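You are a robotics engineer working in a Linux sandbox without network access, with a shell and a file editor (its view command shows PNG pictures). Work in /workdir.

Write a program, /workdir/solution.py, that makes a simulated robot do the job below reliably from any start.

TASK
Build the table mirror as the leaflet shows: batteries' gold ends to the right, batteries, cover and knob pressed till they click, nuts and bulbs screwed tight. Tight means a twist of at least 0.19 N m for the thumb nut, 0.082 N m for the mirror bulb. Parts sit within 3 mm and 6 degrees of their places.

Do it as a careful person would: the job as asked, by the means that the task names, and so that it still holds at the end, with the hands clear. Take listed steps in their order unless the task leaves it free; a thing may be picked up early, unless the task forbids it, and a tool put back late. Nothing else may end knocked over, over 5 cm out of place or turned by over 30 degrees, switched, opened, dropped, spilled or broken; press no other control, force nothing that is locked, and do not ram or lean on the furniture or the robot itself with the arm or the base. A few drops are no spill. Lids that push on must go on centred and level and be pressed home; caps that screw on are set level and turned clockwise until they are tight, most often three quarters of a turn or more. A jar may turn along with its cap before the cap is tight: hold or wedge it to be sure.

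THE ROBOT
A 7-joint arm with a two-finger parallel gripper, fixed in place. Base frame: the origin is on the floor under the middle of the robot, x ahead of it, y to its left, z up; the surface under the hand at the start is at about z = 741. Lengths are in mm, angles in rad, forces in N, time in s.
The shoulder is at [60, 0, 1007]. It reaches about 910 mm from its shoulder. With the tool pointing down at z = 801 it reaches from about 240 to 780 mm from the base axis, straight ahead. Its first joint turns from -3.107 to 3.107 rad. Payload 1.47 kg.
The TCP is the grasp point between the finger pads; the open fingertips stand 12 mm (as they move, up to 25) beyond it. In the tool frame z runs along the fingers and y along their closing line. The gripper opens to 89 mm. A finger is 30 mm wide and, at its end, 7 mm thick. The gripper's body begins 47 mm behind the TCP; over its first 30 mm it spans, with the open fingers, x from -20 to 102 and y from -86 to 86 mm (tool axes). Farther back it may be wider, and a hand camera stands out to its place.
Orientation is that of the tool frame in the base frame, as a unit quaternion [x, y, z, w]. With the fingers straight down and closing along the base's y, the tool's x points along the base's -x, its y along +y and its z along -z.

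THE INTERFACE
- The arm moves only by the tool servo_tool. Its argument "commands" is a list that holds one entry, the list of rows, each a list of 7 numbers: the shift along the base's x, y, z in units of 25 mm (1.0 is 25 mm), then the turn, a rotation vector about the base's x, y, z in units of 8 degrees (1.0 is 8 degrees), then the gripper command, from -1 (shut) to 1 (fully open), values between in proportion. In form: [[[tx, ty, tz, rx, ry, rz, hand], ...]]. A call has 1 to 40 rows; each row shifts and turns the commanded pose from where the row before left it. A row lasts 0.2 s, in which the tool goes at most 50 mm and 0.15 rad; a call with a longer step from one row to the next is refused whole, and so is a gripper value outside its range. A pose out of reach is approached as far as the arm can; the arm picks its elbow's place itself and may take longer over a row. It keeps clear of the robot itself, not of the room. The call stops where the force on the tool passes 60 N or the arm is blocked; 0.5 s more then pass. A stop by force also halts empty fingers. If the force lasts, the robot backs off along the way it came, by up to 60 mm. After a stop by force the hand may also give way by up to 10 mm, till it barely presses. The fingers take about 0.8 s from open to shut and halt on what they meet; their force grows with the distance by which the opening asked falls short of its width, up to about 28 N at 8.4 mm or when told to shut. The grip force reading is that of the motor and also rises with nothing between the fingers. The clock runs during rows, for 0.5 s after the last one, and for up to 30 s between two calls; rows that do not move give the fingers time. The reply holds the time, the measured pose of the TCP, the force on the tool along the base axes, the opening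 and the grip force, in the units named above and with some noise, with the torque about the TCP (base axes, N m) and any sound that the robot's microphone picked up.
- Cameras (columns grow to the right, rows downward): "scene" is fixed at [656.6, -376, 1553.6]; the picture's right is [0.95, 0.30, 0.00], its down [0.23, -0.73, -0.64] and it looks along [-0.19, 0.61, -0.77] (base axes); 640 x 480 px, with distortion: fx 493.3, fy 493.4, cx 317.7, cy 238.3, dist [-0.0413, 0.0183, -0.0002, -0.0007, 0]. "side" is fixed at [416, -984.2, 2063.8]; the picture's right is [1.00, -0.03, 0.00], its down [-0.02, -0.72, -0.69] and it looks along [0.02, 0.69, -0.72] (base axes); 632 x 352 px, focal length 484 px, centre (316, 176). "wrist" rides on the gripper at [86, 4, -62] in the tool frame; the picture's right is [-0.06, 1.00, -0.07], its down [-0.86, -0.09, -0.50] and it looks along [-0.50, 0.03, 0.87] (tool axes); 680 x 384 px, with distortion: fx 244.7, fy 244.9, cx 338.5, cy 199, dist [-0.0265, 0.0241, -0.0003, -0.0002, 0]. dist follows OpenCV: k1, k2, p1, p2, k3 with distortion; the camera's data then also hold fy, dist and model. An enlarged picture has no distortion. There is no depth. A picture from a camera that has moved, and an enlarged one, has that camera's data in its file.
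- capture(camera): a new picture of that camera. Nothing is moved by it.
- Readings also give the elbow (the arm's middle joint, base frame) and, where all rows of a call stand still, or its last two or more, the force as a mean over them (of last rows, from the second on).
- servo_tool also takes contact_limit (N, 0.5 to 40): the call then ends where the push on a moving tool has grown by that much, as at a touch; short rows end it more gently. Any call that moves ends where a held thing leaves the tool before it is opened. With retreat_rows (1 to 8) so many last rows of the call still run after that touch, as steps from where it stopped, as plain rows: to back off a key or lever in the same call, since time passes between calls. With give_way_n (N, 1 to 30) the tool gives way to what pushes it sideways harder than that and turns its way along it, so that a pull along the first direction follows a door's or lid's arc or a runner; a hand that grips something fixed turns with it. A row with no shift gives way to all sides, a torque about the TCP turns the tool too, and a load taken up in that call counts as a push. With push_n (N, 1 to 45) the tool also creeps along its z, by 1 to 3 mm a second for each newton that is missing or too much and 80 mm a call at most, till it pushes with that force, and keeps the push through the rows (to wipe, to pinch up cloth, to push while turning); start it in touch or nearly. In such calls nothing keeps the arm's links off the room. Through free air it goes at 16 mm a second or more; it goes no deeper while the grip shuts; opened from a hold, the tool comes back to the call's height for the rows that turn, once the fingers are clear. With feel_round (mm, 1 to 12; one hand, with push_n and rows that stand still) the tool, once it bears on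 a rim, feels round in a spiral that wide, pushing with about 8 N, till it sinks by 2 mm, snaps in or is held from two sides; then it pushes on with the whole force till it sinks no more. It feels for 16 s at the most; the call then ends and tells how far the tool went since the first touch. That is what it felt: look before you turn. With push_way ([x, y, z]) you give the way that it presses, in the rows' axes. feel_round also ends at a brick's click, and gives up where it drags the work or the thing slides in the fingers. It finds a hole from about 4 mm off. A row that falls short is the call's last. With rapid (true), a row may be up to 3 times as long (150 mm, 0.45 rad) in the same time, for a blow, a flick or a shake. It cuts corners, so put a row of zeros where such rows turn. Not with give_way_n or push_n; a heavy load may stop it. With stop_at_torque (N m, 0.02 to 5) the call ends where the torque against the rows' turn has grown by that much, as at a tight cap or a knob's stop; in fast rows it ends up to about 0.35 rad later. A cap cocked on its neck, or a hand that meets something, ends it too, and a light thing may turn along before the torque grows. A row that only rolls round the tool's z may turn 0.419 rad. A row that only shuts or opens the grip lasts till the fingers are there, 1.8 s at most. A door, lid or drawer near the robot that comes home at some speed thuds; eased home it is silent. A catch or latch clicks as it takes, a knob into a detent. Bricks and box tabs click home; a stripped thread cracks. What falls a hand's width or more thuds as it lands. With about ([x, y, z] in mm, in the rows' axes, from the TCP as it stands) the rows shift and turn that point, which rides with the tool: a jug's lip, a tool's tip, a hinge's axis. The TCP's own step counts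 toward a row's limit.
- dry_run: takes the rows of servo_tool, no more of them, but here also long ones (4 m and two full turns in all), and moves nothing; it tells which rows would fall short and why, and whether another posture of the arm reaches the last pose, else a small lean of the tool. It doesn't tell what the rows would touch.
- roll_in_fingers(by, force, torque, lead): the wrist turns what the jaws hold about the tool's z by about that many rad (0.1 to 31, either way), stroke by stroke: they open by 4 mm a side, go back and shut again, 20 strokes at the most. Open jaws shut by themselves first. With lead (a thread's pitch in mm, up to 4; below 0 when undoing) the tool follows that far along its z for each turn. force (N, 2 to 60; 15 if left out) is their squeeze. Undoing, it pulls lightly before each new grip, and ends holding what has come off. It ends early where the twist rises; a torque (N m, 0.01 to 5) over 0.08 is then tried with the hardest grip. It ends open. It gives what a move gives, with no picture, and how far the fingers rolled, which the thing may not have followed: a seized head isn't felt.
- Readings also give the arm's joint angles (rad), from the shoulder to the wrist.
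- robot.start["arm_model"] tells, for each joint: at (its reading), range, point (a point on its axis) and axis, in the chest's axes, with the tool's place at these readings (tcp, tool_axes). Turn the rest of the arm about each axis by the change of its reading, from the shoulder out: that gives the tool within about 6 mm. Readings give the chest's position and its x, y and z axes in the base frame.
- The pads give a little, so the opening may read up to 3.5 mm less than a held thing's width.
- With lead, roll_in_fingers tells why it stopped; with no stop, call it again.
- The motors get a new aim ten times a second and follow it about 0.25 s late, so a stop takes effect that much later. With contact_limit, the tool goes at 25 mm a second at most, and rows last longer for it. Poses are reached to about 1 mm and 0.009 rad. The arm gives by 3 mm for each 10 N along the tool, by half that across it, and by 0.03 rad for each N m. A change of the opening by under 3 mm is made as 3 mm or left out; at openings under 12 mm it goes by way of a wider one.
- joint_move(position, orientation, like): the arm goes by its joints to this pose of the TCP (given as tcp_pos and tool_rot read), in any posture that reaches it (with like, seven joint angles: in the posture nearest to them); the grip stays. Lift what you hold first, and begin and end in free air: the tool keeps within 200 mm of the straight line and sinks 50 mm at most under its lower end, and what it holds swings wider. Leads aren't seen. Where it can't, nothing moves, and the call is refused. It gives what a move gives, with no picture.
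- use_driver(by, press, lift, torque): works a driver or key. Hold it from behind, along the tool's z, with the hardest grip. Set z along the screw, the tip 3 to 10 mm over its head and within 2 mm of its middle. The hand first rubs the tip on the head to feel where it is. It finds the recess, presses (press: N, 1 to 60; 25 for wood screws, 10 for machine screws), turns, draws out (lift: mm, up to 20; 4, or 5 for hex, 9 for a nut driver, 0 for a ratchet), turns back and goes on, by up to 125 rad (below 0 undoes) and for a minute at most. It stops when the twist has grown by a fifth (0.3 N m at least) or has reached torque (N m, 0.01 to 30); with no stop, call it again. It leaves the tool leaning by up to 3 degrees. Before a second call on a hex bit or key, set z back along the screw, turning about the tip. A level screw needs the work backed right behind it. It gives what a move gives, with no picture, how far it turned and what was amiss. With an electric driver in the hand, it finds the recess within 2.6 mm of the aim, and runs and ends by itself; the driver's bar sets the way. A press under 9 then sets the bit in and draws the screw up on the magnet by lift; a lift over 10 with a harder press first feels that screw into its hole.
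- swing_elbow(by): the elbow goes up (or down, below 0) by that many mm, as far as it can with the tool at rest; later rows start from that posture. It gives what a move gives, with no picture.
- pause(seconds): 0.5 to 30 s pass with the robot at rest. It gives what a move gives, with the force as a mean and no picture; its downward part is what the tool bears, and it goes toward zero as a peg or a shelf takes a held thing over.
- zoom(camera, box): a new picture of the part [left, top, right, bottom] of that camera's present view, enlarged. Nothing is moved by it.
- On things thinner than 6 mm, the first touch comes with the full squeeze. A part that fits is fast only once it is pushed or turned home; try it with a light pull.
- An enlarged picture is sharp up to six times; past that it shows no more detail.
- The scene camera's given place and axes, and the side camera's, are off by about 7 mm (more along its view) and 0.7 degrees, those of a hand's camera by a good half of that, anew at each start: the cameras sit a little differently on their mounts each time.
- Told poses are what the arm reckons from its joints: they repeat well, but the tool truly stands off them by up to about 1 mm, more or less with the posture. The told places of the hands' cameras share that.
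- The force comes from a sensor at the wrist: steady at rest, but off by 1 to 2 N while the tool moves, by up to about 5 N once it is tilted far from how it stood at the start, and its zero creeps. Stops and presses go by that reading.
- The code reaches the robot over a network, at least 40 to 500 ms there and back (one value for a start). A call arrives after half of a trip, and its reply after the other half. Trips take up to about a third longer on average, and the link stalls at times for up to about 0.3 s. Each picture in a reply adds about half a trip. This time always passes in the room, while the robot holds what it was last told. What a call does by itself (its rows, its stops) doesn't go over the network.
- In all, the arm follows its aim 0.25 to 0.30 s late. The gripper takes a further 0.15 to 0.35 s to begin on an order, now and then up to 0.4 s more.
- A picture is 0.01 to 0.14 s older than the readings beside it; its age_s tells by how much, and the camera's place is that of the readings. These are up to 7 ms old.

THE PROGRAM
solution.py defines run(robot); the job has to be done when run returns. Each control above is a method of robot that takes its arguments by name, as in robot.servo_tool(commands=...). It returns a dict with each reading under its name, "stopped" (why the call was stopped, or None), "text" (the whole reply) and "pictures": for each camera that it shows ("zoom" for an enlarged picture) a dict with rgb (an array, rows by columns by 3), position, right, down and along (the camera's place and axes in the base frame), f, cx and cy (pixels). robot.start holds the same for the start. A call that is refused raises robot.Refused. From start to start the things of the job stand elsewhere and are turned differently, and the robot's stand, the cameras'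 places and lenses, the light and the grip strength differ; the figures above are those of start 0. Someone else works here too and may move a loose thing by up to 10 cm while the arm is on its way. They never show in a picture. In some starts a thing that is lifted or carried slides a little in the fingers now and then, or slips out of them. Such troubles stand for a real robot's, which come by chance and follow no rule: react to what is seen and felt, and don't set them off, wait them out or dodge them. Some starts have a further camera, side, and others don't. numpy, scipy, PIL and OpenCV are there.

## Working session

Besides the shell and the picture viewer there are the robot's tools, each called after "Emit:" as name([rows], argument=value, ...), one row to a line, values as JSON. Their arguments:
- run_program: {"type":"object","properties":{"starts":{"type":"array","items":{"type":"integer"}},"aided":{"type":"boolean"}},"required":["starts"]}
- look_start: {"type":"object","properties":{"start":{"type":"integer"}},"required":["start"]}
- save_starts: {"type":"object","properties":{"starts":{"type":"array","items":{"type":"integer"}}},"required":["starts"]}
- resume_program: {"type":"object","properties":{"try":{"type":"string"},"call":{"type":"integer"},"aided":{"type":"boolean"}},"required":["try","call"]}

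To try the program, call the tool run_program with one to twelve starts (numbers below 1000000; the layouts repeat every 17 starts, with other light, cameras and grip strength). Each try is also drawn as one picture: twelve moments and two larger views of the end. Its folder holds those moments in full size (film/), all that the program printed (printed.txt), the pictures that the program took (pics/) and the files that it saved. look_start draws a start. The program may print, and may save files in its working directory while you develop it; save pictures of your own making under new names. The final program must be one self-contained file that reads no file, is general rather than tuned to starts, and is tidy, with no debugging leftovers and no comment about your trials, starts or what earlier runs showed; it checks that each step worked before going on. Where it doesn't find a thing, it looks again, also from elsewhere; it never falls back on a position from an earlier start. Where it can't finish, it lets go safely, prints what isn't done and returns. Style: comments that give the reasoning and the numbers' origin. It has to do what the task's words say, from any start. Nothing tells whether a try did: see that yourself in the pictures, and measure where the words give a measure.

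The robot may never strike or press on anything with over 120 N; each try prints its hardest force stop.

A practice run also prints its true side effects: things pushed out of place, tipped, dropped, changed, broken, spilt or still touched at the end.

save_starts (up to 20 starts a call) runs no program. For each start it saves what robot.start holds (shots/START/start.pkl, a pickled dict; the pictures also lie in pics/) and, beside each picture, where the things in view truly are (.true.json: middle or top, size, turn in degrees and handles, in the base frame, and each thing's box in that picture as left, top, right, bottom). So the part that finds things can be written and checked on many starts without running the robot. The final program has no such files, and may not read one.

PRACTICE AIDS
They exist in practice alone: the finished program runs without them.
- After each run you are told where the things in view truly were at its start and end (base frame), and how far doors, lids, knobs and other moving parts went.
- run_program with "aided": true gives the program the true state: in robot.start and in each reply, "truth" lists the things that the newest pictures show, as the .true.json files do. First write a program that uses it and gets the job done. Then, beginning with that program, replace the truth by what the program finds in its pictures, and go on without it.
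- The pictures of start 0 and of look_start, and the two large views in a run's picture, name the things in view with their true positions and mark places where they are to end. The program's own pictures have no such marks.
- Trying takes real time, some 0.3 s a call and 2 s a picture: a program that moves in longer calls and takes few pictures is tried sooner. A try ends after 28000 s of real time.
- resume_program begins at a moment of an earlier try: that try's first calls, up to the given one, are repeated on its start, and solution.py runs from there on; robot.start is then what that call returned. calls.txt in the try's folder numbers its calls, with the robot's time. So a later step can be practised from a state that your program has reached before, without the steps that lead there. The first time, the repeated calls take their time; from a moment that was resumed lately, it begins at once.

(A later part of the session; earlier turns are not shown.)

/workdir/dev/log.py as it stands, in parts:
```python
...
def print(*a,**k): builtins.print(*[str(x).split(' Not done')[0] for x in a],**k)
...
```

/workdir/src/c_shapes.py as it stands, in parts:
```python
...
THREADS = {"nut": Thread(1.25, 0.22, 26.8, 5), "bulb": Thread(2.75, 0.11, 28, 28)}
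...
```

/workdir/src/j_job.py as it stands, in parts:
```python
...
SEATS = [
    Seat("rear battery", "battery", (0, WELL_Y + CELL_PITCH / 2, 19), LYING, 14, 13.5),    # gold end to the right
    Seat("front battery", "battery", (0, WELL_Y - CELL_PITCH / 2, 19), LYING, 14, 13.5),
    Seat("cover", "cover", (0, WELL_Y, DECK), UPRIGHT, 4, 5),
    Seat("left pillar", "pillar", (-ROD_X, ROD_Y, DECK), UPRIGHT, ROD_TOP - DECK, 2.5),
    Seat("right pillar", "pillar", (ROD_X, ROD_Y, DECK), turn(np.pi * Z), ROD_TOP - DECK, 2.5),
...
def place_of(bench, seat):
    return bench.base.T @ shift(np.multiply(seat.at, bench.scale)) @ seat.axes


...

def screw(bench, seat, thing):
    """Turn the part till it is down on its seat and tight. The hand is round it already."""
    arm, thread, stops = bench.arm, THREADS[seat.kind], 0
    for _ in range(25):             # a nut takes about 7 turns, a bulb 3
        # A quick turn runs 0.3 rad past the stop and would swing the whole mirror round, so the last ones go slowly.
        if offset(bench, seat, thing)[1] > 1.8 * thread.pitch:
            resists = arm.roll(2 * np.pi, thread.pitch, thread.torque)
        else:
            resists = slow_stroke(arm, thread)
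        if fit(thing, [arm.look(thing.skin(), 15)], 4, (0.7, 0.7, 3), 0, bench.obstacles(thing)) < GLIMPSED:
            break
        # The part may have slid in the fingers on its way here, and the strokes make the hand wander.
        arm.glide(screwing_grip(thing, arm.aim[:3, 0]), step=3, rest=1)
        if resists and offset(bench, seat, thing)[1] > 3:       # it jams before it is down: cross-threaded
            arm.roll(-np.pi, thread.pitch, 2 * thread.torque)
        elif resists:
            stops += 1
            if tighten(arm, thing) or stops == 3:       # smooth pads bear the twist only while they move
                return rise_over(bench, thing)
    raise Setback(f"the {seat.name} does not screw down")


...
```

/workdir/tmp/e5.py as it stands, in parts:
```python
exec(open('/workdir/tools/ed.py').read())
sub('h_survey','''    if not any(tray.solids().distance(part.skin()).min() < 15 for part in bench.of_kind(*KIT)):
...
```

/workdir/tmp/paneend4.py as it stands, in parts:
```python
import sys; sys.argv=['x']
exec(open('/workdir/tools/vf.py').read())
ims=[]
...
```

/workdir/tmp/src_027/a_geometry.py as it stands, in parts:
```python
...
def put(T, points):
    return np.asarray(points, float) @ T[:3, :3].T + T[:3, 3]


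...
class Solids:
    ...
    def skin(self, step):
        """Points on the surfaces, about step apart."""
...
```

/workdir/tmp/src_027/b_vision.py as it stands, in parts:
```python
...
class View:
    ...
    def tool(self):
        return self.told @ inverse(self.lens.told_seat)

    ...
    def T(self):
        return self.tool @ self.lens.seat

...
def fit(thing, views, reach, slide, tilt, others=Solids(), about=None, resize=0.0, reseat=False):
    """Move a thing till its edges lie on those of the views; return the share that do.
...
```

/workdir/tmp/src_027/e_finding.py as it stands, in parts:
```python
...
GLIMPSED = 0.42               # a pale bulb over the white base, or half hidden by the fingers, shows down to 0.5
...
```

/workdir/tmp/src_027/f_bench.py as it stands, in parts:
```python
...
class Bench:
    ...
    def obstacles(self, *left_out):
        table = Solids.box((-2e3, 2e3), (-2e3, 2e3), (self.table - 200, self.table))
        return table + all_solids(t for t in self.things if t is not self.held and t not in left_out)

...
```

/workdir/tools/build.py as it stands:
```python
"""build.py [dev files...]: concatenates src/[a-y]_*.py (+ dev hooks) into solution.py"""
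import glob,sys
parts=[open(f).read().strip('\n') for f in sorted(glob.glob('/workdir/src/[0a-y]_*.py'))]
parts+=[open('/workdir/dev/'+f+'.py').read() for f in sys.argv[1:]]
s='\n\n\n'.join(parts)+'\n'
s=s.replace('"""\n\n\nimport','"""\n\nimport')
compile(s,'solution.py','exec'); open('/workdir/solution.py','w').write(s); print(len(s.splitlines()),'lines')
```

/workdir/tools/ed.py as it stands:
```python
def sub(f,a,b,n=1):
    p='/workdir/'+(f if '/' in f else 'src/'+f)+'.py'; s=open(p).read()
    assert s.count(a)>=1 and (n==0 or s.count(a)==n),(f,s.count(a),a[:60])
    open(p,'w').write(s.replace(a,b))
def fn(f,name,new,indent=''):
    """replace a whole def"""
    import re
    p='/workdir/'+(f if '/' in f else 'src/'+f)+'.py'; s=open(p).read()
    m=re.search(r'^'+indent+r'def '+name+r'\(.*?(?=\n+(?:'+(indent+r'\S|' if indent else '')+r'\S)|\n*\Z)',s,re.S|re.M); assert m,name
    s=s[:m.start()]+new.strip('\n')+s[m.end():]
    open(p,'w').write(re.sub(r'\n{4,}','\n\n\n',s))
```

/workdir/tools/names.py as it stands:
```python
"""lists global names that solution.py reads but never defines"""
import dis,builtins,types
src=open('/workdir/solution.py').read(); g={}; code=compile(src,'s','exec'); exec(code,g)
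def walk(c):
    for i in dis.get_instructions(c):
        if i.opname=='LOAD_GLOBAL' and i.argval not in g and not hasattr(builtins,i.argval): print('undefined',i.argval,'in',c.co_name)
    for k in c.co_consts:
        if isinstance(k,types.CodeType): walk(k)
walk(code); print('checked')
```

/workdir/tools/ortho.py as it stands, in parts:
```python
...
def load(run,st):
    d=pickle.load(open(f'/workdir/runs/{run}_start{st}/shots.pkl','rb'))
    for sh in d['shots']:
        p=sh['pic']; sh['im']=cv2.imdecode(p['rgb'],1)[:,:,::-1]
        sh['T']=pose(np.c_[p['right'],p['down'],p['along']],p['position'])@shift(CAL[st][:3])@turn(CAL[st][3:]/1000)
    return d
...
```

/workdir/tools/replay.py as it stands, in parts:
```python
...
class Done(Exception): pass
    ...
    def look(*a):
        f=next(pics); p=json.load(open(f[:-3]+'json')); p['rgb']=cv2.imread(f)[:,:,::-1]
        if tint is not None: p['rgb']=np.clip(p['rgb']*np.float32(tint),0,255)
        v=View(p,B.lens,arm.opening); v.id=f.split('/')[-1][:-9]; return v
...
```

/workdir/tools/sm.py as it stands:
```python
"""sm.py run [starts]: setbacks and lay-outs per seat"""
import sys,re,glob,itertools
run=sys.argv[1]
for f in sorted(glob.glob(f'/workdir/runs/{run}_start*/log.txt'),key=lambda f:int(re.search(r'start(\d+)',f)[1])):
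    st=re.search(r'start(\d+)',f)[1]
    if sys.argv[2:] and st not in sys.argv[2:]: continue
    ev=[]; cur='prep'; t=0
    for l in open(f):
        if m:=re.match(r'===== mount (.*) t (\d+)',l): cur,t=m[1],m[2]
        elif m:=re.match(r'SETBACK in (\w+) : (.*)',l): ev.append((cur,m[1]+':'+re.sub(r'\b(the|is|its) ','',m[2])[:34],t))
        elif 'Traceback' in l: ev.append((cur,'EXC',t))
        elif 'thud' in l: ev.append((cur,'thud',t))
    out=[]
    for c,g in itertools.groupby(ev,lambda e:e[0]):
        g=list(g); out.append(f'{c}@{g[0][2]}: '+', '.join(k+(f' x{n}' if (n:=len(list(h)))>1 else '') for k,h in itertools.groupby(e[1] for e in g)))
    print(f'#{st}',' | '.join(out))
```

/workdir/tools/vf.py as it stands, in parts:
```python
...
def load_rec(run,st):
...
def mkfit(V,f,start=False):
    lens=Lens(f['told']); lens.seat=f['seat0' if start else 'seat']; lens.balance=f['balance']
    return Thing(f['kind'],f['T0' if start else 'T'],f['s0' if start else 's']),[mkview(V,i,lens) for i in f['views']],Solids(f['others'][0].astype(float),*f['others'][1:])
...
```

View /workdir/tmp/a.png

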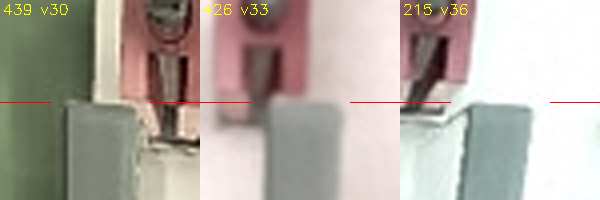

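```bash
cd /workdir && grep -B6 "SETBACK in screw" runs/035_start329/log.txt | cut -c1-150; echo; grep -E "fit .* bulb .* r 4 " runs/035_start329/log.txt | awk '{printf "%s ", $8}'; echo; for s in 408 451 215 426 208 409 439; do echo -n "$s: "; grep -E "fit .* bulb .* r 4 " runs/035_start$s/log.txt | awk '{print $8}' | sort | head -4 | tr '\n' ' '; done; echo; grep -B3 "SETBACK in take" runs/035_start408/log.txt | cut -c1-260
```

```text
   . 1459.2 servo 1  [449.9, 321.0, 983.9] err [ 0.14  0.1  -0.14] F [-0.04  0.6   1.09] M [-0.08, -0.08, -0.04] w 28.4 28.0 q3,7 0.283 -0.99 
   . 1460.6 servo 3  [449.9, 321.0, 983.9] err [0.14 0.1  2.86] F [-1.8 -0.9  5.9] M [-0.12, 0.0, -0.03] w 28.4 27.8 q3,7 0.283 -0.99 
   . 1469.3 servo 40 {'stop_at_torque': 0.11} [446.3, 325.1, 983.3] err [-3.46  4.2   3.14] F [-4.   7.1  3.4] M [-0.27, 0.13, 0.0] w 28.4 28.4 q3,7 0
   . 1471.3 servo 1  [446.3, 325.2, 983.3] err [-3.46  4.3   3.14] F [-0.57  0.56  0.84] M [-0.08, -0.1, -0.04] w 38.0 0.1 q3,7 0.201 1.011 
   . 1472.2 servo 1  [449.9, 321.0, 984.4] err [0.14 0.1  0.36] F [-0.8  0.4  1. ] M [-0.08, -0.12, -0.03] w 38.0 0.2 q3,7 0.195 0.998 
  fit 397 bulb v282+1 r 4 share 0.21 at [450.01 321.37 962.06] moved [ 0.25  0.47 -0.53] turn [0. 0. 0.] 
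SETBACK in screw : the middle bulb does not screw down
--
   . 1750.2 servo 1  [490.2, 286.1, 981.7] err [-0.21 -0.7   0.49] F [-1.16  0.07  1.09] M [-0.08, -0.06, -0.02] w 28.8 27.5 q3,7 0.33 -0.988 
   . 1751.5 servo 3  [490.3, 286.2, 981.7] err [-0.11 -0.6   3.49] F [-3.1 -2.4  5.9] M [-0.15, 0.01, -0.01] w 28.8 28.0 q3,7 0.33 -0.986 
   . 1760.3 servo 40 {'stop_at_torque': 0.11} [489.5, 287.4, 980.8] err [-0.91  0.6   3.46] F [-4.3 -1.1  4.7] M [-0.15, 0.02, -0.01] w 28.8 28.1 q3,7
   . 1762.0 servo 1  [489.3, 287.2, 980.8] err [-1.11  0.4   3.46] F [-0.69  0.37  0.83] M [-0.12, -0.03, -0.02] w 38.0 0.1 q3,7 0.199 1.002 
   . 1763.0 servo 1  [490.6, 287.1, 983.0] err [0.19 0.3  1.79] F [-0.5  0.6  0.7] M [-0.1, -0.07, -0.02] w 38.0 0.2 q3,7 0.199 1.002 
  fit 439 bulb v321+1 r 4 share 0.41 at [491.1  288.2  959.02] moved [ 0.68  1.4  -0.75] turn [0. 0. 0.] 
SETBACK in screw : the right bulb does not screw down

0.73 0.71 0.70 0.71 0.57 0.77 0.66 0.48 0.21 0.62 0.62 0.51 0.77 0.83 0.80 0.62 0.41 0.64 0.76 
408: 0.60 0.61 0.61 0.62 451: 0.64 0.66 0.69 0.69 215: 0.57 0.59 0.60 0.60 426: 0.55 0.56 0.57 0.57 208: 0.58 0.59 0.59 0.60 409: 0.51 0.52 0.56 0.56 439: 0.48 0.59 0.63 0.64 
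   . 734.3 servo 9 {'contact_limit': 4} [558.2, 80.6, 773.2] err [0.3  0.03 0.19] F [ 0.4 -0.2  0.3] M [0.04, 0.06, 0.0] w 36.5 0.1 q3,7 -0.042 1.777 
   . 735.9 servo 1  [558.2, 80.5, 773.3] err [ 0.3  -0.07  0.29] F [ 0.46 -0.22  0.4 ] M [0.05, 0.05, 0.0] w 24.8 27.8 q3,7 -0.042 1.777 
   . 738.0 servo 7 {'contact_limit': 5} [557.9, 80.3, 795.4] err [0. 0. 0.] F [ 0.5 -0.3  0.6] M [0.06, 0.07, -0.01] w 0.0 20.3 q3,7 -0.045 1.778 stopped in row 7: the held thing left the tool; the commanded pose is now the measured one
SETBACK in take : the nut has slipped out of the fingers
--
   . 792.4 servo 9 {'contact_limit': 4} [558.7, 79.7, 776.5] err [-0.18 -0.44 -0.  ] F [ 0.6 -0.1  0.4] M [0.04, 0.08, -0.01] w 36.7 0.1 q3,7 0.01 -0.508 
   . 794.3 servo 1  [558.6, 79.7, 776.7] err [-0.28 -0.44  0.2 ] F [ 0.42 -0.16  0.65] M [0.05, 0.07, -0.01] w 25.1 27.6 q3,7 0.01 -0.508 
   . 796.1 servo 7 {'contact_limit': 5} [559.0, 80.0, 793.4] err [0. 0. 0.] F [0.3 0.  0.2] M [0.01, 0.04, -0.01] w 0.0 22.6 q3,7 0.012 -0.508 stopped in row 5: the held thing left the tool; the commanded pose is now the measured one
SETBACK in take : the nut has slipped out of the fingers
```

```bash
cd /workdir && awk '/===== mount middle bulb/,/===== mount right bulb/' runs/035_start329/log.txt | awk '/> lower/,0' | grep -vE "> offset|joint|servo 1  " | sed -E "s/q3,7.*//; s/\{'//; s/turn \[.*//" | cut -c1-150 | head -64; python3 tools/vf.py 035 329 3 0.6 f395 f396 f397
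```

```text
 > lower middle bulb  t 1394.7
   . 1397.8 servo 5  [448.8, 325.4, 999.7] err [ 0.06 -0.02 -0.06] F [-0.5  0.5  1.1] M [-0.09, -0.08, -0.03] w 28.8 27.9 
   . 1399.9 servo 9 contact_limit': 6} [448.5, 325.0, 987.8] err [0. 0. 0.] F [-0.4  0.7  1.6] M [-0.08, -0.1, -0.04] w 28.8 28.1 
 < lower (True, array([  1.24,  43.98, 186.75])) cpu 0.0
 > screw middle bulb bulb t 1399.9
 < offset [1.31 8.7  0.  ] cpu 0.0
   . 1419.8 roll_  by': 6.283185307179586, 'force': 28, 'torque': 0.11, 'lead': 2.75} [448.7, 325.2, 984.7] err [-0.04 -0.22 -3.1 ] F [-0.39  0.77  0.
  fit 395 bulb v280+1 r 4 share 0.66 at [449.4  322.29 965.87] moved [-0.04 -1.59 -0.93] 
   . 1421.4 servo 3  [449.1, 322.1, 987.5] err [-0.3  -0.19  0.19] F [-0.5  0.5  1.1] M [-0.08, -0.08, -0.03] w 43.6 0.0 
 < offset [2.66 7.78 0.  ] cpu 0.0
   . 1451.1 roll_  by': 6.283185307179586, 'force': 28, 'torque': 0.11, 'lead': 2.75} [449.5, 324.0, 985.0] err [ 0.1   1.71 -2.31] F [-0.78  0.44  0.
  fit 396 bulb v281+1 r 4 share 0.48 at [449.76 320.9  962.6 ] moved [ 0.36 -1.39 -3.28] 
   . 1452.8 servo 3  [449.6, 320.9, 983.7] err [-0.16  0.   -0.34] F [-0.9  0.5  1. ] M [-0.09, -0.13, -0.03] w 43.6 0.0 
 < offset [4.09 4.5  0.  ] cpu 0.0
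   . 1457.7 servo 21  [449.1, 320.9, 983.8] err [-0.66  0.   -0.24] F [-0.5  0.1  1. ] M [-0.05, -0.07, -0.04] w 43.6 0.2 
   . 1460.6 servo 3  [449.9, 321.0, 983.9] err [0.14 0.1  2.86] F [-1.8 -0.9  5.9] M [-0.12, 0.0, -0.03] w 28.4 27.8 
   . 1469.3 servo 40 stop_at_torque': 0.11} [446.3, 325.1, 983.3] err [-3.46  4.2   3.14] F [-4.   7.1  3.4] M [-0.27, 0.13, 0.0] w 28.4 28.4 
  fit 397 bulb v282+1 r 4 share 0.21 at [450.01 321.37 962.06] moved [ 0.25  0.47 -0.53] 
SETBACK in screw : the middle bulb does not screw down
 > recover t 1472.2
   . 1474.1 servo 4  [449.7, 321.2, 984.4] err [-0.06  0.3   0.36] F [-0.7   0.5   0.96] M [-0.08, -0.11, -0.03] w 38.0 0.0 
   . 1475.9 servo 5  [450.3, 320.8, 1025.4] err [ 0.54 -0.1   1.36] F [-0.4  0.4  0.7] M [-0.08, -0.08, -0.03] w 38.0 0.0 
 > track_base  t 1475.9
  fit 398 base v283+2 r 6 share 0.92 at [416.9  291.35 838.46] moved [0.05 0.52 0.  ] 
 < track_base (True, array([416.9 , 291.35, 736.92]), np.float64(-43.102563269308334)) cpu 0.1
===== mount middle bulb t 1475.9
 > inspect bulb t 1475.9
  fit 399 bulb v285+2 r 6 share 0.78 at [449.75 324.53 960.41] moved [-0.37  2.71 -1.65] 
  fit 400 bulb v285+2 r 6 share 0.78 at [449.75 324.53 960.41] moved [-0.37  2.71 -1.65] 
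  fit 401 bulb v286+2 r 3 share 0.00 at [793.95 139.48 751.83] moved [0. 0. 0.] 
  fit 402 cup v286+2 r 3 share 0.00 at [666.89 -34.52 772.01] moved [0. 0. 0.] 
  fit 403 knob v286+2 r 3 share 0.00 at [723.96  10.17 751.04] moved [0. 0. 0.] 
  fit 404 rack v286+2 r 3 share 0.51 at [651.31  77.02 747.47] moved [ 0.25 -0.57  0.  ] 
 < offset [1.33 2.32 0.  ] cpu 0.0
   . 1485.3 servo 2  [449.2, 324.3, 1027.0] err [-0.55 -0.23  0.15] F [-0.5  0.6  0.9] M [-0.11, -0.09, -0.02] w 38.0 0.0 
   . 1488.5 servo 12 contact_limit': 4} [449.7, 324.8, 981.0] err [-0.05  0.27 -0.85] F [-0.3  0.6  0.9] M [-0.09, -0.04, -0.03] w 38.0 0.0 
 > screw middle bulb bulb t 1488.5
 < offset [1.33 2.32 0.  ] cpu 0.0
   . 1491.0 servo 9  [449.9, 324.3, 981.2] err [ 0.15 -0.23 -0.65] F [-0.7  0.8  0.6] M [-0.13, -0.1, -0.02] w 38.0 0.1 
   . 1493.7 servo 3  [449.8, 324.5, 981.3] err [ 0.05 -0.03  2.45] F [-2.7 -0.8  5.6] M [-0.15, -0.14, -0.03] w 28.4 27.9 
   . 1502.4 servo 40 stop_at_torque': 0.11} [449.5, 324.4, 980.3] err [-0.25 -0.13  2.32] F [-1.   0.3  4.6] M [-0.23, 0.03, -0.02] w 28.8 27.8 
  fit 405 bulb v289+1 r 4 share 0.62 at [450.29 324.18 959.4 ] moved [ 0.54 -0.36 -1.01] 
   . 1506.1 servo 2  [449.7, 324.1, 981.1] err [-0.59 -0.08  0.26] F [-0.8  0.5  0.8] M [-0.08, -0.11, -0.03] w 38.0 0.1 
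 < offset [1.98 1.3  0.  ] cpu 0.0
   . 1510.3 servo 17  [450.3, 323.9, 981.2] err [ 0.01 -0.28  0.36] F [-0.5  0.6  1. ] M [-0.1, -0.08, -0.02] w 38.0 0.0 
   . 1513.0 servo 3  [449.8, 323.8, 981.3] err [-0.49 -0.38  3.46] F [-3.  -0.8  5.7] M [-0.15, 0.04, -0.02] w 28.8 28.1 
   . 1521.2 servo 40 stop_at_torque': 0.11} [450.0, 324.3, 980.3] err [0. 0. 0.] F [-0.2  1.1  1.1] M [-0.09, -0.12, -0.1] w 29.2 27.9 
  fit 406 bulb v290+1 r 4 share 0.62 at [450.97 324.39 958.98] moved [ 0.68  0.21 -0.42] 
   . 1525.3 servo 2  [450.9, 324.4, 980.4] err [-0.07  0.01 -0.02] F [-0.6  0.7  1. ] M [-0.12, -0.11, -0.03] w 37.6 0.0 
 < offset [2.5  0.88 0.  ] cpu 0.0
   . 1528.6 servo 13  [450.8, 324.6, 980.6] err [-0.17  0.21  0.18] F [-0.4  0.8  1.2] M [-0.12, -0.07, -0.03] w 37.6 0.0 
   . 1531.5 servo 3  [449.7, 324.6, 980.6] err [-1.27  0.21  3.18] F [-3.9 -1.1  6.7] M [-0.2, 0.05, -0.04] w 28.8 27.4 
   . 1539.7 servo 7  [450.4, 324.3, 1024.2] err [-0.57 -0.09  0.65] F [-0.7  0.9  0.9] M [-0.14, -0.11, -0.03] w 38.4 0.1 
 > check_seat middle bulb bulb t 1539.7
 > track_base  t 1541.8
  fit 407 base v291+2 r 6 share 0.91 at [417.06 291.3  838.46] moved [ 0.16 -0.06  0.  ] 
 < track_base (True, array([417.06, 291.3 , 736.92]), np.float64(-43.11695294689401)) cpu 0.1
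  fit 408 bulb v293+1 r 4 share 0.51 at [449.54 324.87 961.14] moved [ 0.74 -0.31  3.04] 
 < offset [1.78 3.09 3.04] cpu 0.0
  fit 409 bulb v293+3 r 4 share 0.77 at [449.75 324.79 958.39] moved [ 0.96 -0.39  0.3 ] 
 < offset [1.04 0.3  0.18] cpu 0.0
===== mount right bulb t 1547.3
```

View /workdir/tmp/a.png

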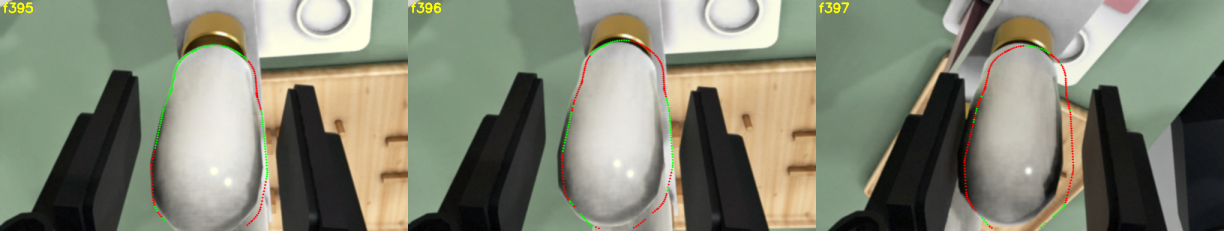

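```bash
cd /workdir && cat > tmp/drift.py <<'EOF'
import sys; sys.argv=['x']
exec(open('/workdir/tools/vf.py').read())
S=[]
for st in (329,408,451,215,426,208,409,439):
    V,F,_=load_rec('035',st); seq=[]
    for k,f in F.items():
        if f['kind'] in THREADS and f['args'][0]==4 and f['args'][1]==(0.7,0.7,3): seq.append((f,{i:V[i] for i in f['views']}))
        elif f['kind']=='base':
            if seq: S.append((st,seq,last,f['T'])); seq=[]
            last=f['T']
pickle.dump(S,open('/workdir/tmp/screwS.pkl','wb'))
for st,seq,B0,B1 in S:
    f=seq[0][0]; seat=min((s for s in SEATS if s.kind==f['kind']),key=lambda s:np.linalg.norm(put(B1,np.multiply(s.at,f['s']))-f['T'][:3,3]))
    p0,p1=(put(B,np.multiply(seat.at,f['s'])) for B in(B0,B1)); o=[]
    for f,V in seq:
        t,vs,_=mkfit(V,f); o.append((f['T'][:3,3]-p1)@vs[0].tool[:3,:2])
    o=np.array(o); print(st,seat.name.ljust(11),'base %.1f'%np.linalg.norm(p1-p0),'x',' '.join('%.0f'%(10*x) for x in o[:,0]),'| y max %.1f'%abs(o[:,1]).max())
EOF
python3 tmp/drift.py
```

```text
329 left nut    base 0.7 x -3 -3 0 1 1 1 0 2 | y max 1.1
329 right nut   base 0.4 x 6 4 5 5 -3 -1 -3 -4 | y max 1.0
329 left bulb   base 0.2 x 11 13 15 14 17 | y max 1.2
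329 middle bulb base 0.5 x 31 42 25 | y max 3.3
329 middle bulb base 0.2 x 17 21 | y max 1.0
329 right bulb  base 0.4 x 3 9 13 14 | y max 1.4
329 right bulb  base 0.4 x 21 | y max 1.0
408 left nut    base 1.6 x 15 9 5 4 3 2 2 1 -1 | y max 0.3
408 right nut   base 0.3 x -0 -1 -0 1 1 -0 -0 0 -0 | y max 0.3
408 left bulb   base 0.4 x 14 11 5 9 -3 | y max 0.6
408 middle bulb base 0.4 x 11 11 1 2 -3 | y max 1.1
408 right bulb  base 1.5 x 4 6 5 6 -8 | y max 1.1
451 left nut    base 1.3 x 9 8 7 5 5 5 4 4 0 | y max 0.3
451 right nut   base 0.5 x -5 -5 -7 -4 2 3 2 1 1 -1 5 | y max 0.3
451 left bulb   base 0.5 x 9 9 10 11 10 15 | y max 0.4
451 middle bulb base 0.1 x 10 10 7 15 | y max 0.4
451 right bulb  base 0.5 x 7 8 7 14 | y max 0.2
215 left nut    base 0.6 x 4 3 1 1 -3 -8 -7 -7 -6 -6 | y max 1.0
215 right nut   base 0.9 x -10 -11 -12 -12 -10 -8 -8 -8 -9 -8 | y max 0.8
215 left bulb   base 0.5 x 12 12 6 4 -1 | y max 0.3
215 middle bulb base 0.3 x 14 16 6 8 -4 | y max 0.7
215 right bulb  base 0.5 x 7 6 6 4 -5 | y max 0.9
426 left nut    base 0.3 x -0 -0 -2 -1 2 3 2 2 | y max 0.4
426 right nut   base 0.3 x -3 -5 -4 -4 -2 -2 -2 -0 | y max 0.6
426 left bulb   base 0.3 x 2 1 -3 | y max 0.6
426 middle bulb base 0.2 x -3 2 4 4 3 1 | y max 0.2
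426 right bulb  base 0.4 x 8 -2 1 1 0 5 | y max 0.9
208 left nut    base 1.4 x 12 8 4 5 4 5 3 4 1 2 | y max 0.7
208 right nut   base 2.7 x -21 -20 -19 -18 -16 -3 -2 -2 -3 5 | y max 1.1
208 left bulb   base 0.4 x -3 2 4 5 3 | y max 0.4
208 middle bulb base 0.2 x 10 10 9 8 2 | y max 0.2
208 right bulb  base 0.7 x -3 5 8 7 2 | y max 0.3
409 left nut    base 0.3 x -6 -7 -5 -3 -4 -3 -3 9 | y max 0.5
409 right nut   base 0.5 x -2 -5 -5 -3 -5 -6 -7 9 | y max 0.6
409 left bulb   base 0.3 x 9 5 5 4 5 -0 | y max 0.4
409 middle bulb base 0.5 x 12 10 7 -2 | y max 0.3
409 right bulb  base 0.2 x 7 6 6 -6 | y max 0.5
439 left nut    base 0.1 x -3 -3 -3 -4 -4 -4 -4 -5 -4 -4 | y max 0.2
439 right nut   base 1.0 x -10 -10 -11 -10 -9 -4 -6 -7 -8 -2 | y max 1.1
439 left bulb   base 0.4 x 0 -2 -2 -1 -1 9 | y max 0.7
439 middle bulb base 0.4 x 4 4 -5 -5 -3 | y max 1.0
439 right bulb  base 0.5 x 7 4 -3 -2 -3 | y max 0.7
```

```bash
cd /workdir && cat > tmp/drift2.py <<'EOF'
import sys; sys.argv=['x']
exec(open('/workdir/tools/vf.py').read())
S=pickle.load(open('/workdir/tmp/screwS.pkl','rb'))
for anchor,pr in ((0,.7),(1,.7),(1,.3),(1,.15),(1,.07)):
    X_,Y_,SH,ZE,W=[],[],[],[],[]
    for st,seq,B0,B1 in S:
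        f=seq[0][0]
        if f['kind']!='bulb': continue
        seat=min((s for s in SEATS if s.kind==f['kind']),key=lambda s:np.linalg.norm(put(B1,np.multiply(s.at,f['s']))-f['T'][:3,3]))
        p0,p1=(put(B,np.multiply(seat.at,f['s'])) for B in(B0,B1)); T=f['T0'].copy(); zs=[]
        for f,V in seq:
            t,vs,o=mkfit(V,f); t.T=T.copy()
            if anchor: t.T[:2,3]=p0[:2]
            SH.append(fit(t,vs,4,(pr,pr,3),0,o)); T=t.T; d=(T[:3,3]-p1)@vs[0].tool[:3,:2]; X_.append(d[0]); Y_.append(d[1]); zs.append(T[2,3]-p1[2])
        ZE.append(zs[-1])
        if st==329: W.append(np.round(zs,1).tolist())
    print(anchor,pr,'x mean %.2f max %.1f y max %.1f'%(np.mean(X_),np.abs(X_).max(),np.abs(Y_).max()),'shares',np.sort(SH)[:6].round(2),'med %.2f'%np.median(SH),'last z %.2f..%.2f'%(min(ZE),max(ZE)),W)
EOF
python3 tmp/drift2.py
```

```text
0 0.7 x mean 0.61 max 4.2 y max 3.7 shares [0.28 0.41 0.48 0.5  0.51 0.52] med 0.66 last z -0.65..3.74 [[5.5, 3.1, 2.4, 1.3, 0.9], [7.7, 4.5, 3.7], [1.4, 0.9], [5.8, 3.5, 1.6, 0.9], [1.0]]
1 0.7 x mean 0.36 max 1.8 y max 1.9 shares [0.39 0.41 0.52 0.52 0.54 0.55] med 0.66 last z -1.33..1.75 [[5.1, 1.9, 1.8, 0.9, 0.5], [5.3, 3.4, 1.8], [-0.1, 0.3], [6.0, 3.3, -0.1, 0.0], [0.7]]
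1 0.3 x mean 0.06 max 1.3 y max 1.1 shares [0.51 0.53 0.54 0.55 0.56 0.56] med 0.68 last z -1.64..1.28 [[4.6, 1.4, 1.1, 0.4, -1.1], [4.6, 1.1, 1.0], [-0.5, -1.6], [5.6, 2.9, -0.1, -1.1], [-0.7]]
1 0.15 x mean -0.06 max 1.4 y max 1.1 shares [0.5  0.5  0.51 0.53 0.53 0.56] med 0.68 last z -1.59..1.22 [[4.5, 1.4, 1.0, 0.2, -0.4], [4.4, 0.9, 0.7], [-0.7, -1.6], [5.4, 2.8, -0.2, -1.2], [-1.1]]
1 0.07 x mean -0.09 max 1.4 y max 1.3 shares [0.32 0.37 0.37 0.38 0.41 0.44] med 0.64 last z -1.68..1.14 [[4.3, 1.6, 0.9, 0.0, -1.0], [4.4, 0.9, 0.5], [-1.3, -1.7], [4.8, 2.4, -0.2, -1.1], [-0.8]]
```

```bash
cd /workdir && cat > tmp/e1.py <<'EOF'
exec(open('/workdir/tools/ed.py').read())
sub('j_job','''def screw(bench, seat, thing):
''','''def on_its_thread(bench, seat, thing):
    """Measure the part again between the open fingers; tell whether it shows there."""
    doubt = 0.7                 # a nut's twist may shift the base, so the nut is followed from look to look
    if seat.kind == "bulb":     # a bulb's pale outline would draw the fit farther and farther off its socket
        thing.T[:2, 3], doubt = place_of(bench, seat)[:2, 3], 0.3
    return fit(thing, [bench.arm.look(thing.skin(), 15)], 4, (doubt, doubt, 3), 0, bench.obstacles(thing)) >= GLIMPSED


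def screw(bench, seat, thing):
''')
sub('j_job','''        if fit(thing, [arm.look(thing.skin(), 15)], 4, (0.7, 0.7, 3), 0, bench.obstacles(thing)) < GLIMPSED:
''','''        if not on_its_thread(bench, seat, thing):
''')
EOF
python3 tmp/e1.py && python3 tools/build.py log && python3 tools/names.py; df -h /workdir | tail -1
```

```text
2174 lines
checked
/dev/vda        252G   18G   65G  22% /
```

Emit:
run_program(starts=[500,501,502,503,504,505])

```text
start 500: the program ran to its end; ended at 2221 s after 1029 calls; force stops 0; side effects: none; picture: runs/039_start500/film.png
truly, at the start (base frame, mm): table mirror base middle [441.0, 287.0, 839.0], turned -126.0 degrees; grooved pillar middle [106.0, 571.0, 812.0], turned -30.0 degrees; grooved pillar middle [231.0, 507.0, 812.0], turned -46.0 degrees; mirror pane middle [207.0, 597.0, 809.0], turned 139.0 degrees; light bar middle [104.0, 493.0, 769.0], turned -39.0 degrees; brush cup middle [687.0, 28.0, 774.0], turned -116.0 degrees; battery middle [503.0, 165.0, 753.0], turned 37.0 degrees; battery middle [624.0, -23.0, 753.0], turned -140.0 degrees; battery cover middle [556.0, 34.0, 753.0], turned -120.0 degrees; thumb nut middle [566.0, 163.0, 753.0], turned 21.0 degrees; thumb nut middle [578.0, 94.0, 753.0], turned 74.0 degrees; mirror bulb middle [628.0, 56.0, 759.0], turned -75.0 degrees; mirror bulb middle [648.0, 134.0, 780.0], turned -145.0 degrees; mirror bulb middle [713.0, 108.0, 777.0], turned -35.0 degrees; dimmer knob middle [634.0, 21.0, 755.0], turned -62.0 degrees; bulb and battery tray middle [592.0, 82.0, 751.0], turned -47.0 degrees
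truly, at the end (base frame, mm): table mirror base middle [440.0, 287.0, 839.0], turned -126.0 degrees; grooved pillar middle [417.0, 180.0, 839.0], turned 54.0 degrees; grooved pillar middle [535.0, 341.0, 839.0], turned -126.0 degrees; mirror pane middle [476.0, 261.0, 841.0], turned -126.0 degrees; light bar middle [477.0, 261.0, 920.0], turned -126.0 degrees; brush cup middle [467.0, 376.0, 800.0], turned -42.0 degrees; battery middle [430.0, 294.0, 760.0], turned -126.0 degrees; battery middle [407.0, 311.0, 760.0], turned -126.0 degrees; battery cover middle [419.0, 303.0, 780.0], turned -126.0 degrees; thumb nut middle [537.0, 343.0, 929.0], turned 58.0 degrees; thumb nut middle [416.0, 178.0, 929.0], turned 13.0 degrees; mirror bulb middle [446.0, 218.0, 954.0], turned 2.0 degrees; mirror bulb middle [508.0, 304.0, 954.0], turned -171.0 degrees; mirror bulb middle [477.0, 261.0, 954.0], turned -41.0 degrees; dimmer knob middle [364.0, 235.0, 781.0], turned -17.0 degrees
The table mirror is built. Twists borne, in N m: nut 0.27, nut 0.26, bulb 0.22, bulb 0.33, bulb 0.23.

start 501: the program ran to its end; ended at 2153 s after 1112 calls; force stops 0; side effects: none; picture: runs/039_start501/film.png
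truly, at the start (base frame, mm): table mirror base middle [405.0, 416.0, 843.0], turned -24.0 degrees; grooved pillar middle [125.0, 609.0, 818.0], turned -56.0 degrees; grooved pillar middle [184.0, 560.0, 818.0], turned -29.0 degrees; mirror pane middle [193.0, 637.0, 814.0], turned 149.0 degrees; light bar middle [123.0, 521.0, 776.0], turned 144.0 degrees; brush cup middle [641.0, 83.0, 781.0], turned 42.0 degrees; battery middle [583.0, 241.0, 761.0], turned 59.0 degrees; battery middle [640.0, 257.0, 761.0], turned -169.0 degrees; battery cover middle [610.0, 155.0, 761.0], turned -152.0 degrees; thumb nut middle [626.0, 311.0, 761.0], turned 23.0 degrees; thumb nut middle [666.0, 201.0, 761.0], turned 96.0 degrees; mirror bulb middle [637.0, 383.0, 762.0], turned 160.0 degrees; mirror bulb middle [761.0, 292.0, 762.0], turned 110.0 degrees; mirror bulb middle [777.0, 138.0, 769.0], turned -124.0 degrees; dimmer knob middle [727.0, 126.0, 762.0], turned -93.0 degrees; mirror frame tray middle [152.0, 568.0, 762.0], turned -31.0 degrees
truly, at the end (base frame, mm): table mirror base middle [409.0, 431.0, 843.0], turned -22.0 degrees; grooved pillar middle [514.0, 435.0, 843.0], turned 157.0 degrees; grooved pillar middle [337.0, 508.0, 843.0], turned -22.0 degrees; mirror pane middle [424.0, 472.0, 845.0], turned 158.0 degrees; light bar middle [426.0, 471.0, 920.0], turned 158.0 degrees; brush cup middle [321.0, 436.0, 806.0], turned -161.0 degrees; battery middle [405.0, 420.0, 768.0], turned -23.0 degrees; battery middle [394.0, 395.0, 768.0], turned -21.0 degrees; battery cover middle [399.0, 408.0, 787.0], turned -22.0 degrees; thumb nut middle [335.0, 508.0, 929.0], turned -14.0 degrees; thumb nut middle [516.0, 434.0, 929.0], turned 72.0 degrees;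 mirror bulb middle [378.0, 490.0, 953.0], turned 25.0 degrees; mirror bulb middle [426.0, 471.0, 953.0], turned 129.0 degrees; mirror bulb middle [473.0, 452.0, 953.0], turned -114.0 degrees; dimmer knob middle [475.0, 373.0, 788.0], turned -45.0 degrees; table mirror leaflet middle [708.0, 520.0, 882.0], turned -37.0 degrees
The table mirror is built. Twists borne, in N m: nut 0.31, nut 0.27, bulb 0.24, bulb 0.35, bulb 0.48.

start 502: the program ran to its end; ended at 1620 s after 855 calls; force stops 0; side effects: none; picture: runs/039_start502/film.png
truly, at the start (base frame, mm): table mirror base middle [483.0, -35.0, 843.0], turned -101.0 degrees; grooved pillar middle [426.0, 320.0, 816.0], turned -84.0 degrees; grooved pillar middle [409.0, 202.0, 816.0], turned -85.0 degrees; mirror pane middle [491.0, 279.0, 813.0], turned 99.0 degrees; light bar middle [350.0, 252.0, 772.0], turned 99.0 degrees; brush cup middle [362.0, -432.0, 778.0], turned 28.0 degrees; battery middle [420.0, -267.0, 756.0], turned 12.0 degrees; battery middle [374.0, -264.0, 760.0], turned 87.0 degrees; battery cover middle [395.0, -352.0, 756.0], turned 130.0 degrees; thumb nut middle [459.0, -235.0, 756.0], turned 46.0 degrees; thumb nut middle [460.0, -436.0, 756.0], turned -176.0 degrees; mirror bulb middle [528.0, -272.0, 784.0], turned -72.0 degrees; mirror bulb middle [525.0, -349.0, 784.0], turned 100.0 degrees; mirror bulb middle [521.0, -427.0, 784.0], turned -125.0 degrees; dimmer knob middle [453.0, -317.0, 758.0], turned 165.0 degrees; table mirror leaflet middle [764.0, -197.0, 877.0], turned -101.0 degrees
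truly, at the end (base frame, mm): table mirror base middle [482.0, -37.0, 843.0], turned -100.0 degrees; grooved pillar middle [508.0, -146.0, 843.0], turned 77.0 degrees; grooved pillar middle [545.0, 54.0, 843.0], turned -98.0 degrees; mirror pane middle [528.0, -45.0, 845.0], turned 80.0 degrees; light bar middle [527.0, -45.0, 926.0], turned 80.0 degrees; brush cup middle [467.0, 55.0, 805.0], turned 165.0 degrees; battery middle [470.0, -35.0, 764.0], turned -101.0 degrees; battery middle [441.0, -30.0, 765.0], turned -101.0 degrees; battery cover middle [456.0, -32.0, 784.0], turned 79.0 degrees; thumb nut middle [546.0, 56.0, 934.0], turned -30.0 degrees; thumb nut middle [508.0, -148.0, 934.0], turned 128.0 degrees; mirror bulb middle [537.0, 8.0, 960.0], turned -100.0 degrees; mirror bulb middle [527.0, -45.0, 960.0], turned 72.0 degrees; mirror bulb middle [518.0, -98.0, 960.0], turned 0.0 degrees; dimmer knob middle [435.0, -118.0, 785.0], turned -90.0 degrees; bulb and battery tray middle [447.0, -346.0, 754.0], turned -93.0 degrees
The table mirror is built. Twists borne, in N m: nut 0.26, nut 0.31, bulb 0.22, bulb 0.50, bulb 0.20.

start 503: the program ran to its end; ended at 1750 s after 943 calls; force stops 0; side effects: none; picture: runs/039_start503/film.png
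truly, at the start (base frame, mm): table mirror base middle [500.0, -73.0, 824.0], turned -103.0 degrees; grooved pillar middle [425.0, 293.0, 799.0], turned -83.0 degrees; grooved pillar middle [407.0, 209.0, 799.0], turned -91.0 degrees; mirror pane middle [486.0, 261.0, 796.0], turned 93.0 degrees; light bar middle [355.0, 250.0, 757.0], turned 84.0 degrees; brush cup middle [375.0, -474.0, 762.0], turned -104.0 degrees; battery middle [390.0, -296.0, 742.0], turned -7.0 degrees; battery middle [337.0, -300.0, 746.0], turned 95.0 degrees; battery cover middle [361.0, -381.0, 742.0], turned 167.0 degrees; thumb nut middle [418.0, -267.0, 742.0], turned -160.0 degrees; thumb nut middle [442.0, -356.0, 742.0], turned 80.0 degrees; mirror bulb middle [483.0, -288.0, 768.0], turned -131.0 degrees; mirror bulb middle [525.0, -360.0, 776.0], turned -97.0 degrees; mirror bulb middle [535.0, -461.0, 776.0], turned -112.0 degrees; dimmer knob middle [433.0, -449.0, 744.0], turned -84.0 degrees; bulb and battery tray middle [417.0, -367.0, 740.0], turned -85.0 degrees
truly, at the end (base frame, mm): table mirror base middle [502.0, -68.0, 824.0], turned -100.0 degrees; grooved pillar middle [527.0, -170.0, 824.0], turned 79.0 degrees; grooved pillar middle [562.0, 18.0, 824.0], turned -100.0 degrees; mirror pane middle [545.0, -75.0, 826.0], turned 79.0 degrees; light bar middle [545.0, -76.0, 902.0], turned 79.0 degrees; brush cup middle [488.0, 19.0, 788.0], turned 15.0 degrees; battery middle [491.0, -66.0, 749.0], turned -100.0 degrees; battery middle [464.0, -61.0, 749.0], turned -101.0 degrees; battery cover middle [477.0, -63.0, 768.0], turned -100.0 degrees; thumb nut middle [562.0, 20.0, 910.0], turned -27.0 degrees; thumb nut middle [527.0, -172.0, 910.0], turned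 -147.0 degrees; mirror bulb middle [554.0, -26.0, 934.0], turned 77.0 degrees; mirror bulb middle [545.0, -76.0, 934.0], turned 114.0 degrees; mirror bulb middle [536.0, -126.0, 934.0], turned 99.0 degrees; dimmer knob middle [458.0, -144.0, 769.0], turned 51.0 degrees; bulb and battery tray middle [417.0, -367.0, 740.0], turned -85.0 degrees
The table mirror is built. Twists borne, in N m: nut 0.28, nut 0.28, bulb 0.31, bulb 0.36, bulb 0.27.

start 504: the program ran to its end; ended at 1764 s after 947 calls; force stops 0; side effects: none; picture: runs/039_start504/film.png
truly, at the start (base frame, mm): table mirror base middle [494.0, 230.0, 847.0], turned -52.0 degrees; grooved pillar middle [234.0, 475.0, 820.0], turned -54.0 degrees; grooved pillar middle [276.0, 377.0, 820.0], turned -71.0 degrees; mirror pane middle [305.0, 467.0, 817.0], turned 121.0 degrees; light bar middle [199.0, 396.0, 778.0], turned 109.0 degrees; brush cup middle [641.0, -175.0, 783.0], turned 25.0 degrees; battery middle [563.0, -26.0, 762.0], turned -133.0 degrees; battery middle [673.0, -83.0, 762.0], turned 131.0 degrees; battery cover middle [585.0, -110.0, 762.0], turned 43.0 degrees; thumb nut middle [726.0, -129.0, 762.0], turned 23.0 degrees; thumb nut middle [651.0, -14.0, 762.0], turned -143.0 degrees; mirror bulb middle [668.0, 138.0, 763.0], turned 53.0 degrees; mirror bulb middle [693.0, -9.0, 789.0], turned 65.0 degrees; mirror bulb middle [767.0, -103.0, 786.0], turned -43.0 degrees; dimmer knob middle [575.0, 39.0, 763.0], turned -71.0 degrees; mirror frame tray middle [234.0, 424.0, 763.0], turned -59.0 degrees
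truly, at the end (base frame, mm): table mirror base middle [498.0, 233.0, 847.0], turned -51.0 degrees; grooved pillar middle [595.0, 183.0, 847.0], turned 128.0 degrees; grooved pillar middle [471.0, 338.0, 847.0], turned -51.0 degrees; mirror pane middle [532.0, 262.0, 849.0], turned 129.0 degrees; light bar middle [533.0, 260.0, 927.0], turned 129.0 degrees; brush cup middle [421.0, 280.0, 809.0], turned 164.0 degrees; battery middle [488.0, 225.0, 769.0], turned -51.0 degrees; battery middle [466.0, 207.0, 769.0], turned -52.0 degrees; battery cover middle [477.0, 216.0, 788.0], turned 129.0 degrees; thumb nut middle [595.0, 182.0, 936.0], turned -104.0 degrees; thumb nut middle [469.0, 339.0, 936.0], turned 73.0 degrees; mirror bulb middle [565.0, 219.0, 961.0], turned -45.0 degrees; mirror bulb middle [500.0, 301.0, 961.0], turned -177.0 degrees; mirror bulb middle [533.0, 260.0, 961.0], turned 92.0 degrees; dimmer knob middle [528.0, 147.0, 790.0], turned -141.0 degrees; table mirror leaflet middle [844.0, 248.0, 882.0], turned -60.0 degrees
The table mirror is built. Twists borne, in N m: nut 0.30, nut 0.27, bulb 0.31, bulb 0.47, bulb 0.20.

start 505: the program ran to its end; ended at 2045 s after 968 calls; force stops 0; side effects: none; picture: runs/039_start505/film.png
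truly, at the start (base frame, mm): table mirror base middle [470.0, 221.0, 834.0], turned -82.0 degrees; grooved pillar middle [261.0, 502.0, 809.0], turned -72.0 degrees; grooved pillar middle [320.0, 402.0, 809.0], turned -55.0 degrees; mirror pane middle [326.0, 496.0, 806.0], turned 124.0 degrees; light bar middle [207.0, 417.0, 768.0], turned 124.0 degrees; brush cup middle [634.0, -131.0, 773.0], turned 43.0 degrees; battery middle [567.0, 3.0, 757.0], turned 118.0 degrees; battery middle [528.0, -17.0, 757.0], turned 118.0 degrees; battery cover middle [581.0, -82.0, 753.0], turned -72.0 degrees; thumb nut middle [677.0, -66.0, 753.0], turned -155.0 degrees; thumb nut middle [633.0, -47.0, 753.0], turned 71.0 degrees; mirror bulb middle [617.0, 122.0, 758.0], turned 30.0 degrees; mirror bulb middle [703.0, 43.0, 787.0], turned 152.0 degrees; mirror bulb middle [725.0, -78.0, 779.0], turned -33.0 degrees; dimmer knob middle [619.0, 25.0, 754.0], turned -178.0 degrees; bulb and battery tray middle [626.0, -48.0, 751.0], turned -62.0 degrees
truly, at the end (base frame, mm): table mirror base middle [474.0, 219.0, 834.0], turned -84.0 degrees; grooved pillar middle [526.0, 128.0, 834.0], turned 95.0 degrees; grooved pillar middle [508.0, 317.0, 834.0], turned -85.0 degrees; mirror pane middle [517.0, 225.0, 836.0], turned 96.0 degrees; light bar middle [517.0, 223.0, 912.0], turned 95.0 degrees; brush cup middle [437.0, 298.0, 798.0], turned 177.0 degrees; battery middle [463.0, 218.0, 760.0], turned -84.0 degrees; battery middle [436.0, 215.0, 760.0], turned -84.0 degrees; battery cover middle [449.0, 217.0, 778.0], turned -84.0 degrees; thumb nut middle [526.0, 127.0, 920.0], turned 61.0 degrees; thumb nut middle [507.0, 320.0, 920.0], turned -69.0 degrees; mirror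 bulb middle [522.0, 173.0, 944.0], turned 25.0 degrees; mirror bulb middle [513.0, 274.0, 944.0], turned -133.0 degrees; mirror bulb middle [517.0, 223.0, 944.0], turned 47.0 degrees; dimmer knob middle [453.0, 134.0, 780.0], turned -77.0 degrees
The table mirror is built. Twists borne, in N m: nut 0.26, nut 0.27, bulb 0.31, bulb 0.24, bulb 0.28.
```

```bash
cd /workdir && python3 tools/sm.py 039; for s in 500 501 502 503 504 505; do echo "#$s"; awk '/===== mount pane/,/===== mount light bar/' runs/039_start$s/log.txt | grep -E "fit .* (rim|pane v[0-9]+\+3)|< look_in|< lower|< track|stopped in" | sed -E "s/turn \[.*//; s/M \[.*//; s/cpu.*//" | cut -c1-140; done
```

```text
#500 rear battery@136: set_down:stopped in row 5: held thing left  | front battery@363: take:battery has been moved, inspect:battery no longer where it was
#501 
#502 
#503 
#504 
#505 
#500
  fit 272 pane v176+3 r 1.5 share 0.92 at [207.02 596.93 809.03] moved [0.08 0.1  0.09] 
 < look_in_hand (array([ 0.83, -0.07, 61.42]), array([ -0. ,  -0. , -57.3])) 
 < track_base (True, array([440.46, 286.98, 741.03]), np.float64(-125.74716106335099)) 
   . 724.6 servo 19 {'contact_limit': 6} [477.0, 260.7, 902.8] err [0. 0. 0.] F [ 0.4  0.  -0.7] 
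 < lower (True, array([-1.37, 43.96, 36.15])) 
 < track_base (True, array([440.4 , 286.74, 741.03]), np.float64(-125.74946559401084)) 
#501
  fit 236 pane v127+3 r 1.5 share 0.86 at [190.98 636.99 813.84] moved [0.11 0.06 0.08] 
  fit 237 rim v132+1 r 3 share 0.93 at [191.15 635.74 839.44] moved [-0.1 -0.8 -0. ] 
 < look_in_hand (array([-1.64, -0.38, 56.29]), array([  0.36,  -0.  , -57.3 ])) 
 < track_base (True, array([408.08, 423.37, 748.96]), np.float64(-23.325066634252412)) 
   . 493.4 servo 16 {'contact_limit': 6} [424.3, 464.3, 901.4] err [0. 0. 0.] F [0.2 0.  0.6] 
 < lower (True, array([ 0.21, 44.81, 36.48])) 
 < track_base (True, array([408.41, 423.09, 748.96]), np.float64(-23.324564817515718)) 
#502
  fit 252 pane v130+3 r 1.5 share 0.97 at [490.75 279.28 813.89] moved [0.05 0.03 0.07] 
 < look_in_hand (array([ 0.12,  0.34, 82.29]), array([  0.01,   0.  , -57.3 ])) 
 < track_base (True, array([483.57, -34.93, 744.78]), np.float64(-100.70167303899224)) 
   . 509.2 servo 19 {'contact_limit': 6} [529.8, -43.3, 931.3] err [0. 0. 0.] F [-0.5  0.2 -0.8] 
 < lower (True, array([-0.06, 45.2 , 38.53])) 
 < track_base (True, array([483.56, -35.11, 744.78]), np.float64(-100.65223673252827)) 
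#503
  fit 254 pane v134+3 r 1.5 share 0.95 at [486.72 261.2  795.04] moved [-0.06 -0.31 -0.2 ] 
  fit 255 rim v139+1 r 3 share 0.90 at [487.54 261.57 820.34] moved [0.69 0.07 0.  ] 
 < look_in_hand (array([-0.19,  0.11, 59.47]), array([ -0. ,  -0. , -57.3])) 
 < track_base (True, array([500.41, -71.11, 730.51]), np.float64(-102.3064400768787)) 
   . 507.8 servo 16 {'contact_limit': 6} [542.8, -80.6, 882.5] err [0. 0. 0.] F [-0.1 -0.1 -0.4] 
 < lower (True, array([ 0.47, 44.34, 32.92])) 
 < track_base (True, array([500.47, -71.35, 730.51]), np.float64(-102.17677111409671)) 
#504
  fit 236 pane v125+3 r 1.5 share 0.99 at [305.06 465.95 816.38] moved [0.1  0.12 0.19] 
 < look_in_hand (array([ 0.29, -0.28, 64.5 ]), array([ -0.1,  -0. , -57.3])) 
 < track_base (True, array([494.56, 229.37, 749.28]), np.float64(-52.12120553182189)) 
   . 446.8 servo 18 {'contact_limit': 6} [529.9, 256.9, 914.3] err [0. 0. 0.] F [-0.1 -0.3 -0.1] 
 < lower (True, array([ 0.15, 45.03, 37.41])) 
 < track_base (True, array([494.2 , 230.12, 749.28]), np.float64(-52.05086526112724)) 
#505
  fit 263 pane v131+3 r 1.5 share 0.97 at [325.73 496.42 805.92] moved [-0.12  0.1   0.04] 
  fit 264 rim v136+1 r 3 share 0.81 at [325.68 496.86 831.42] moved [-0.07  0.13  0.  ] 
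 < look_in_hand (array([-0.31, -0.36, 57.29]), array([  0. ,   0. , -57.3])) 
 < track_base (True, array([470.21, 221.78, 741.46]), np.float64(-81.94177553605505)) 
   . 614.2 servo 16 {'contact_limit': 6} [512.9, 227.9, 892.9] err [0. 0. 0.] F [-0.5  0.1 -0.1] 
 < lower (True, array([-0.61, 44.33, 35.07])) 
 < track_base (True, array([469.85, 221.6 , 741.46]), np.float64(-81.95165528656484)) 
```

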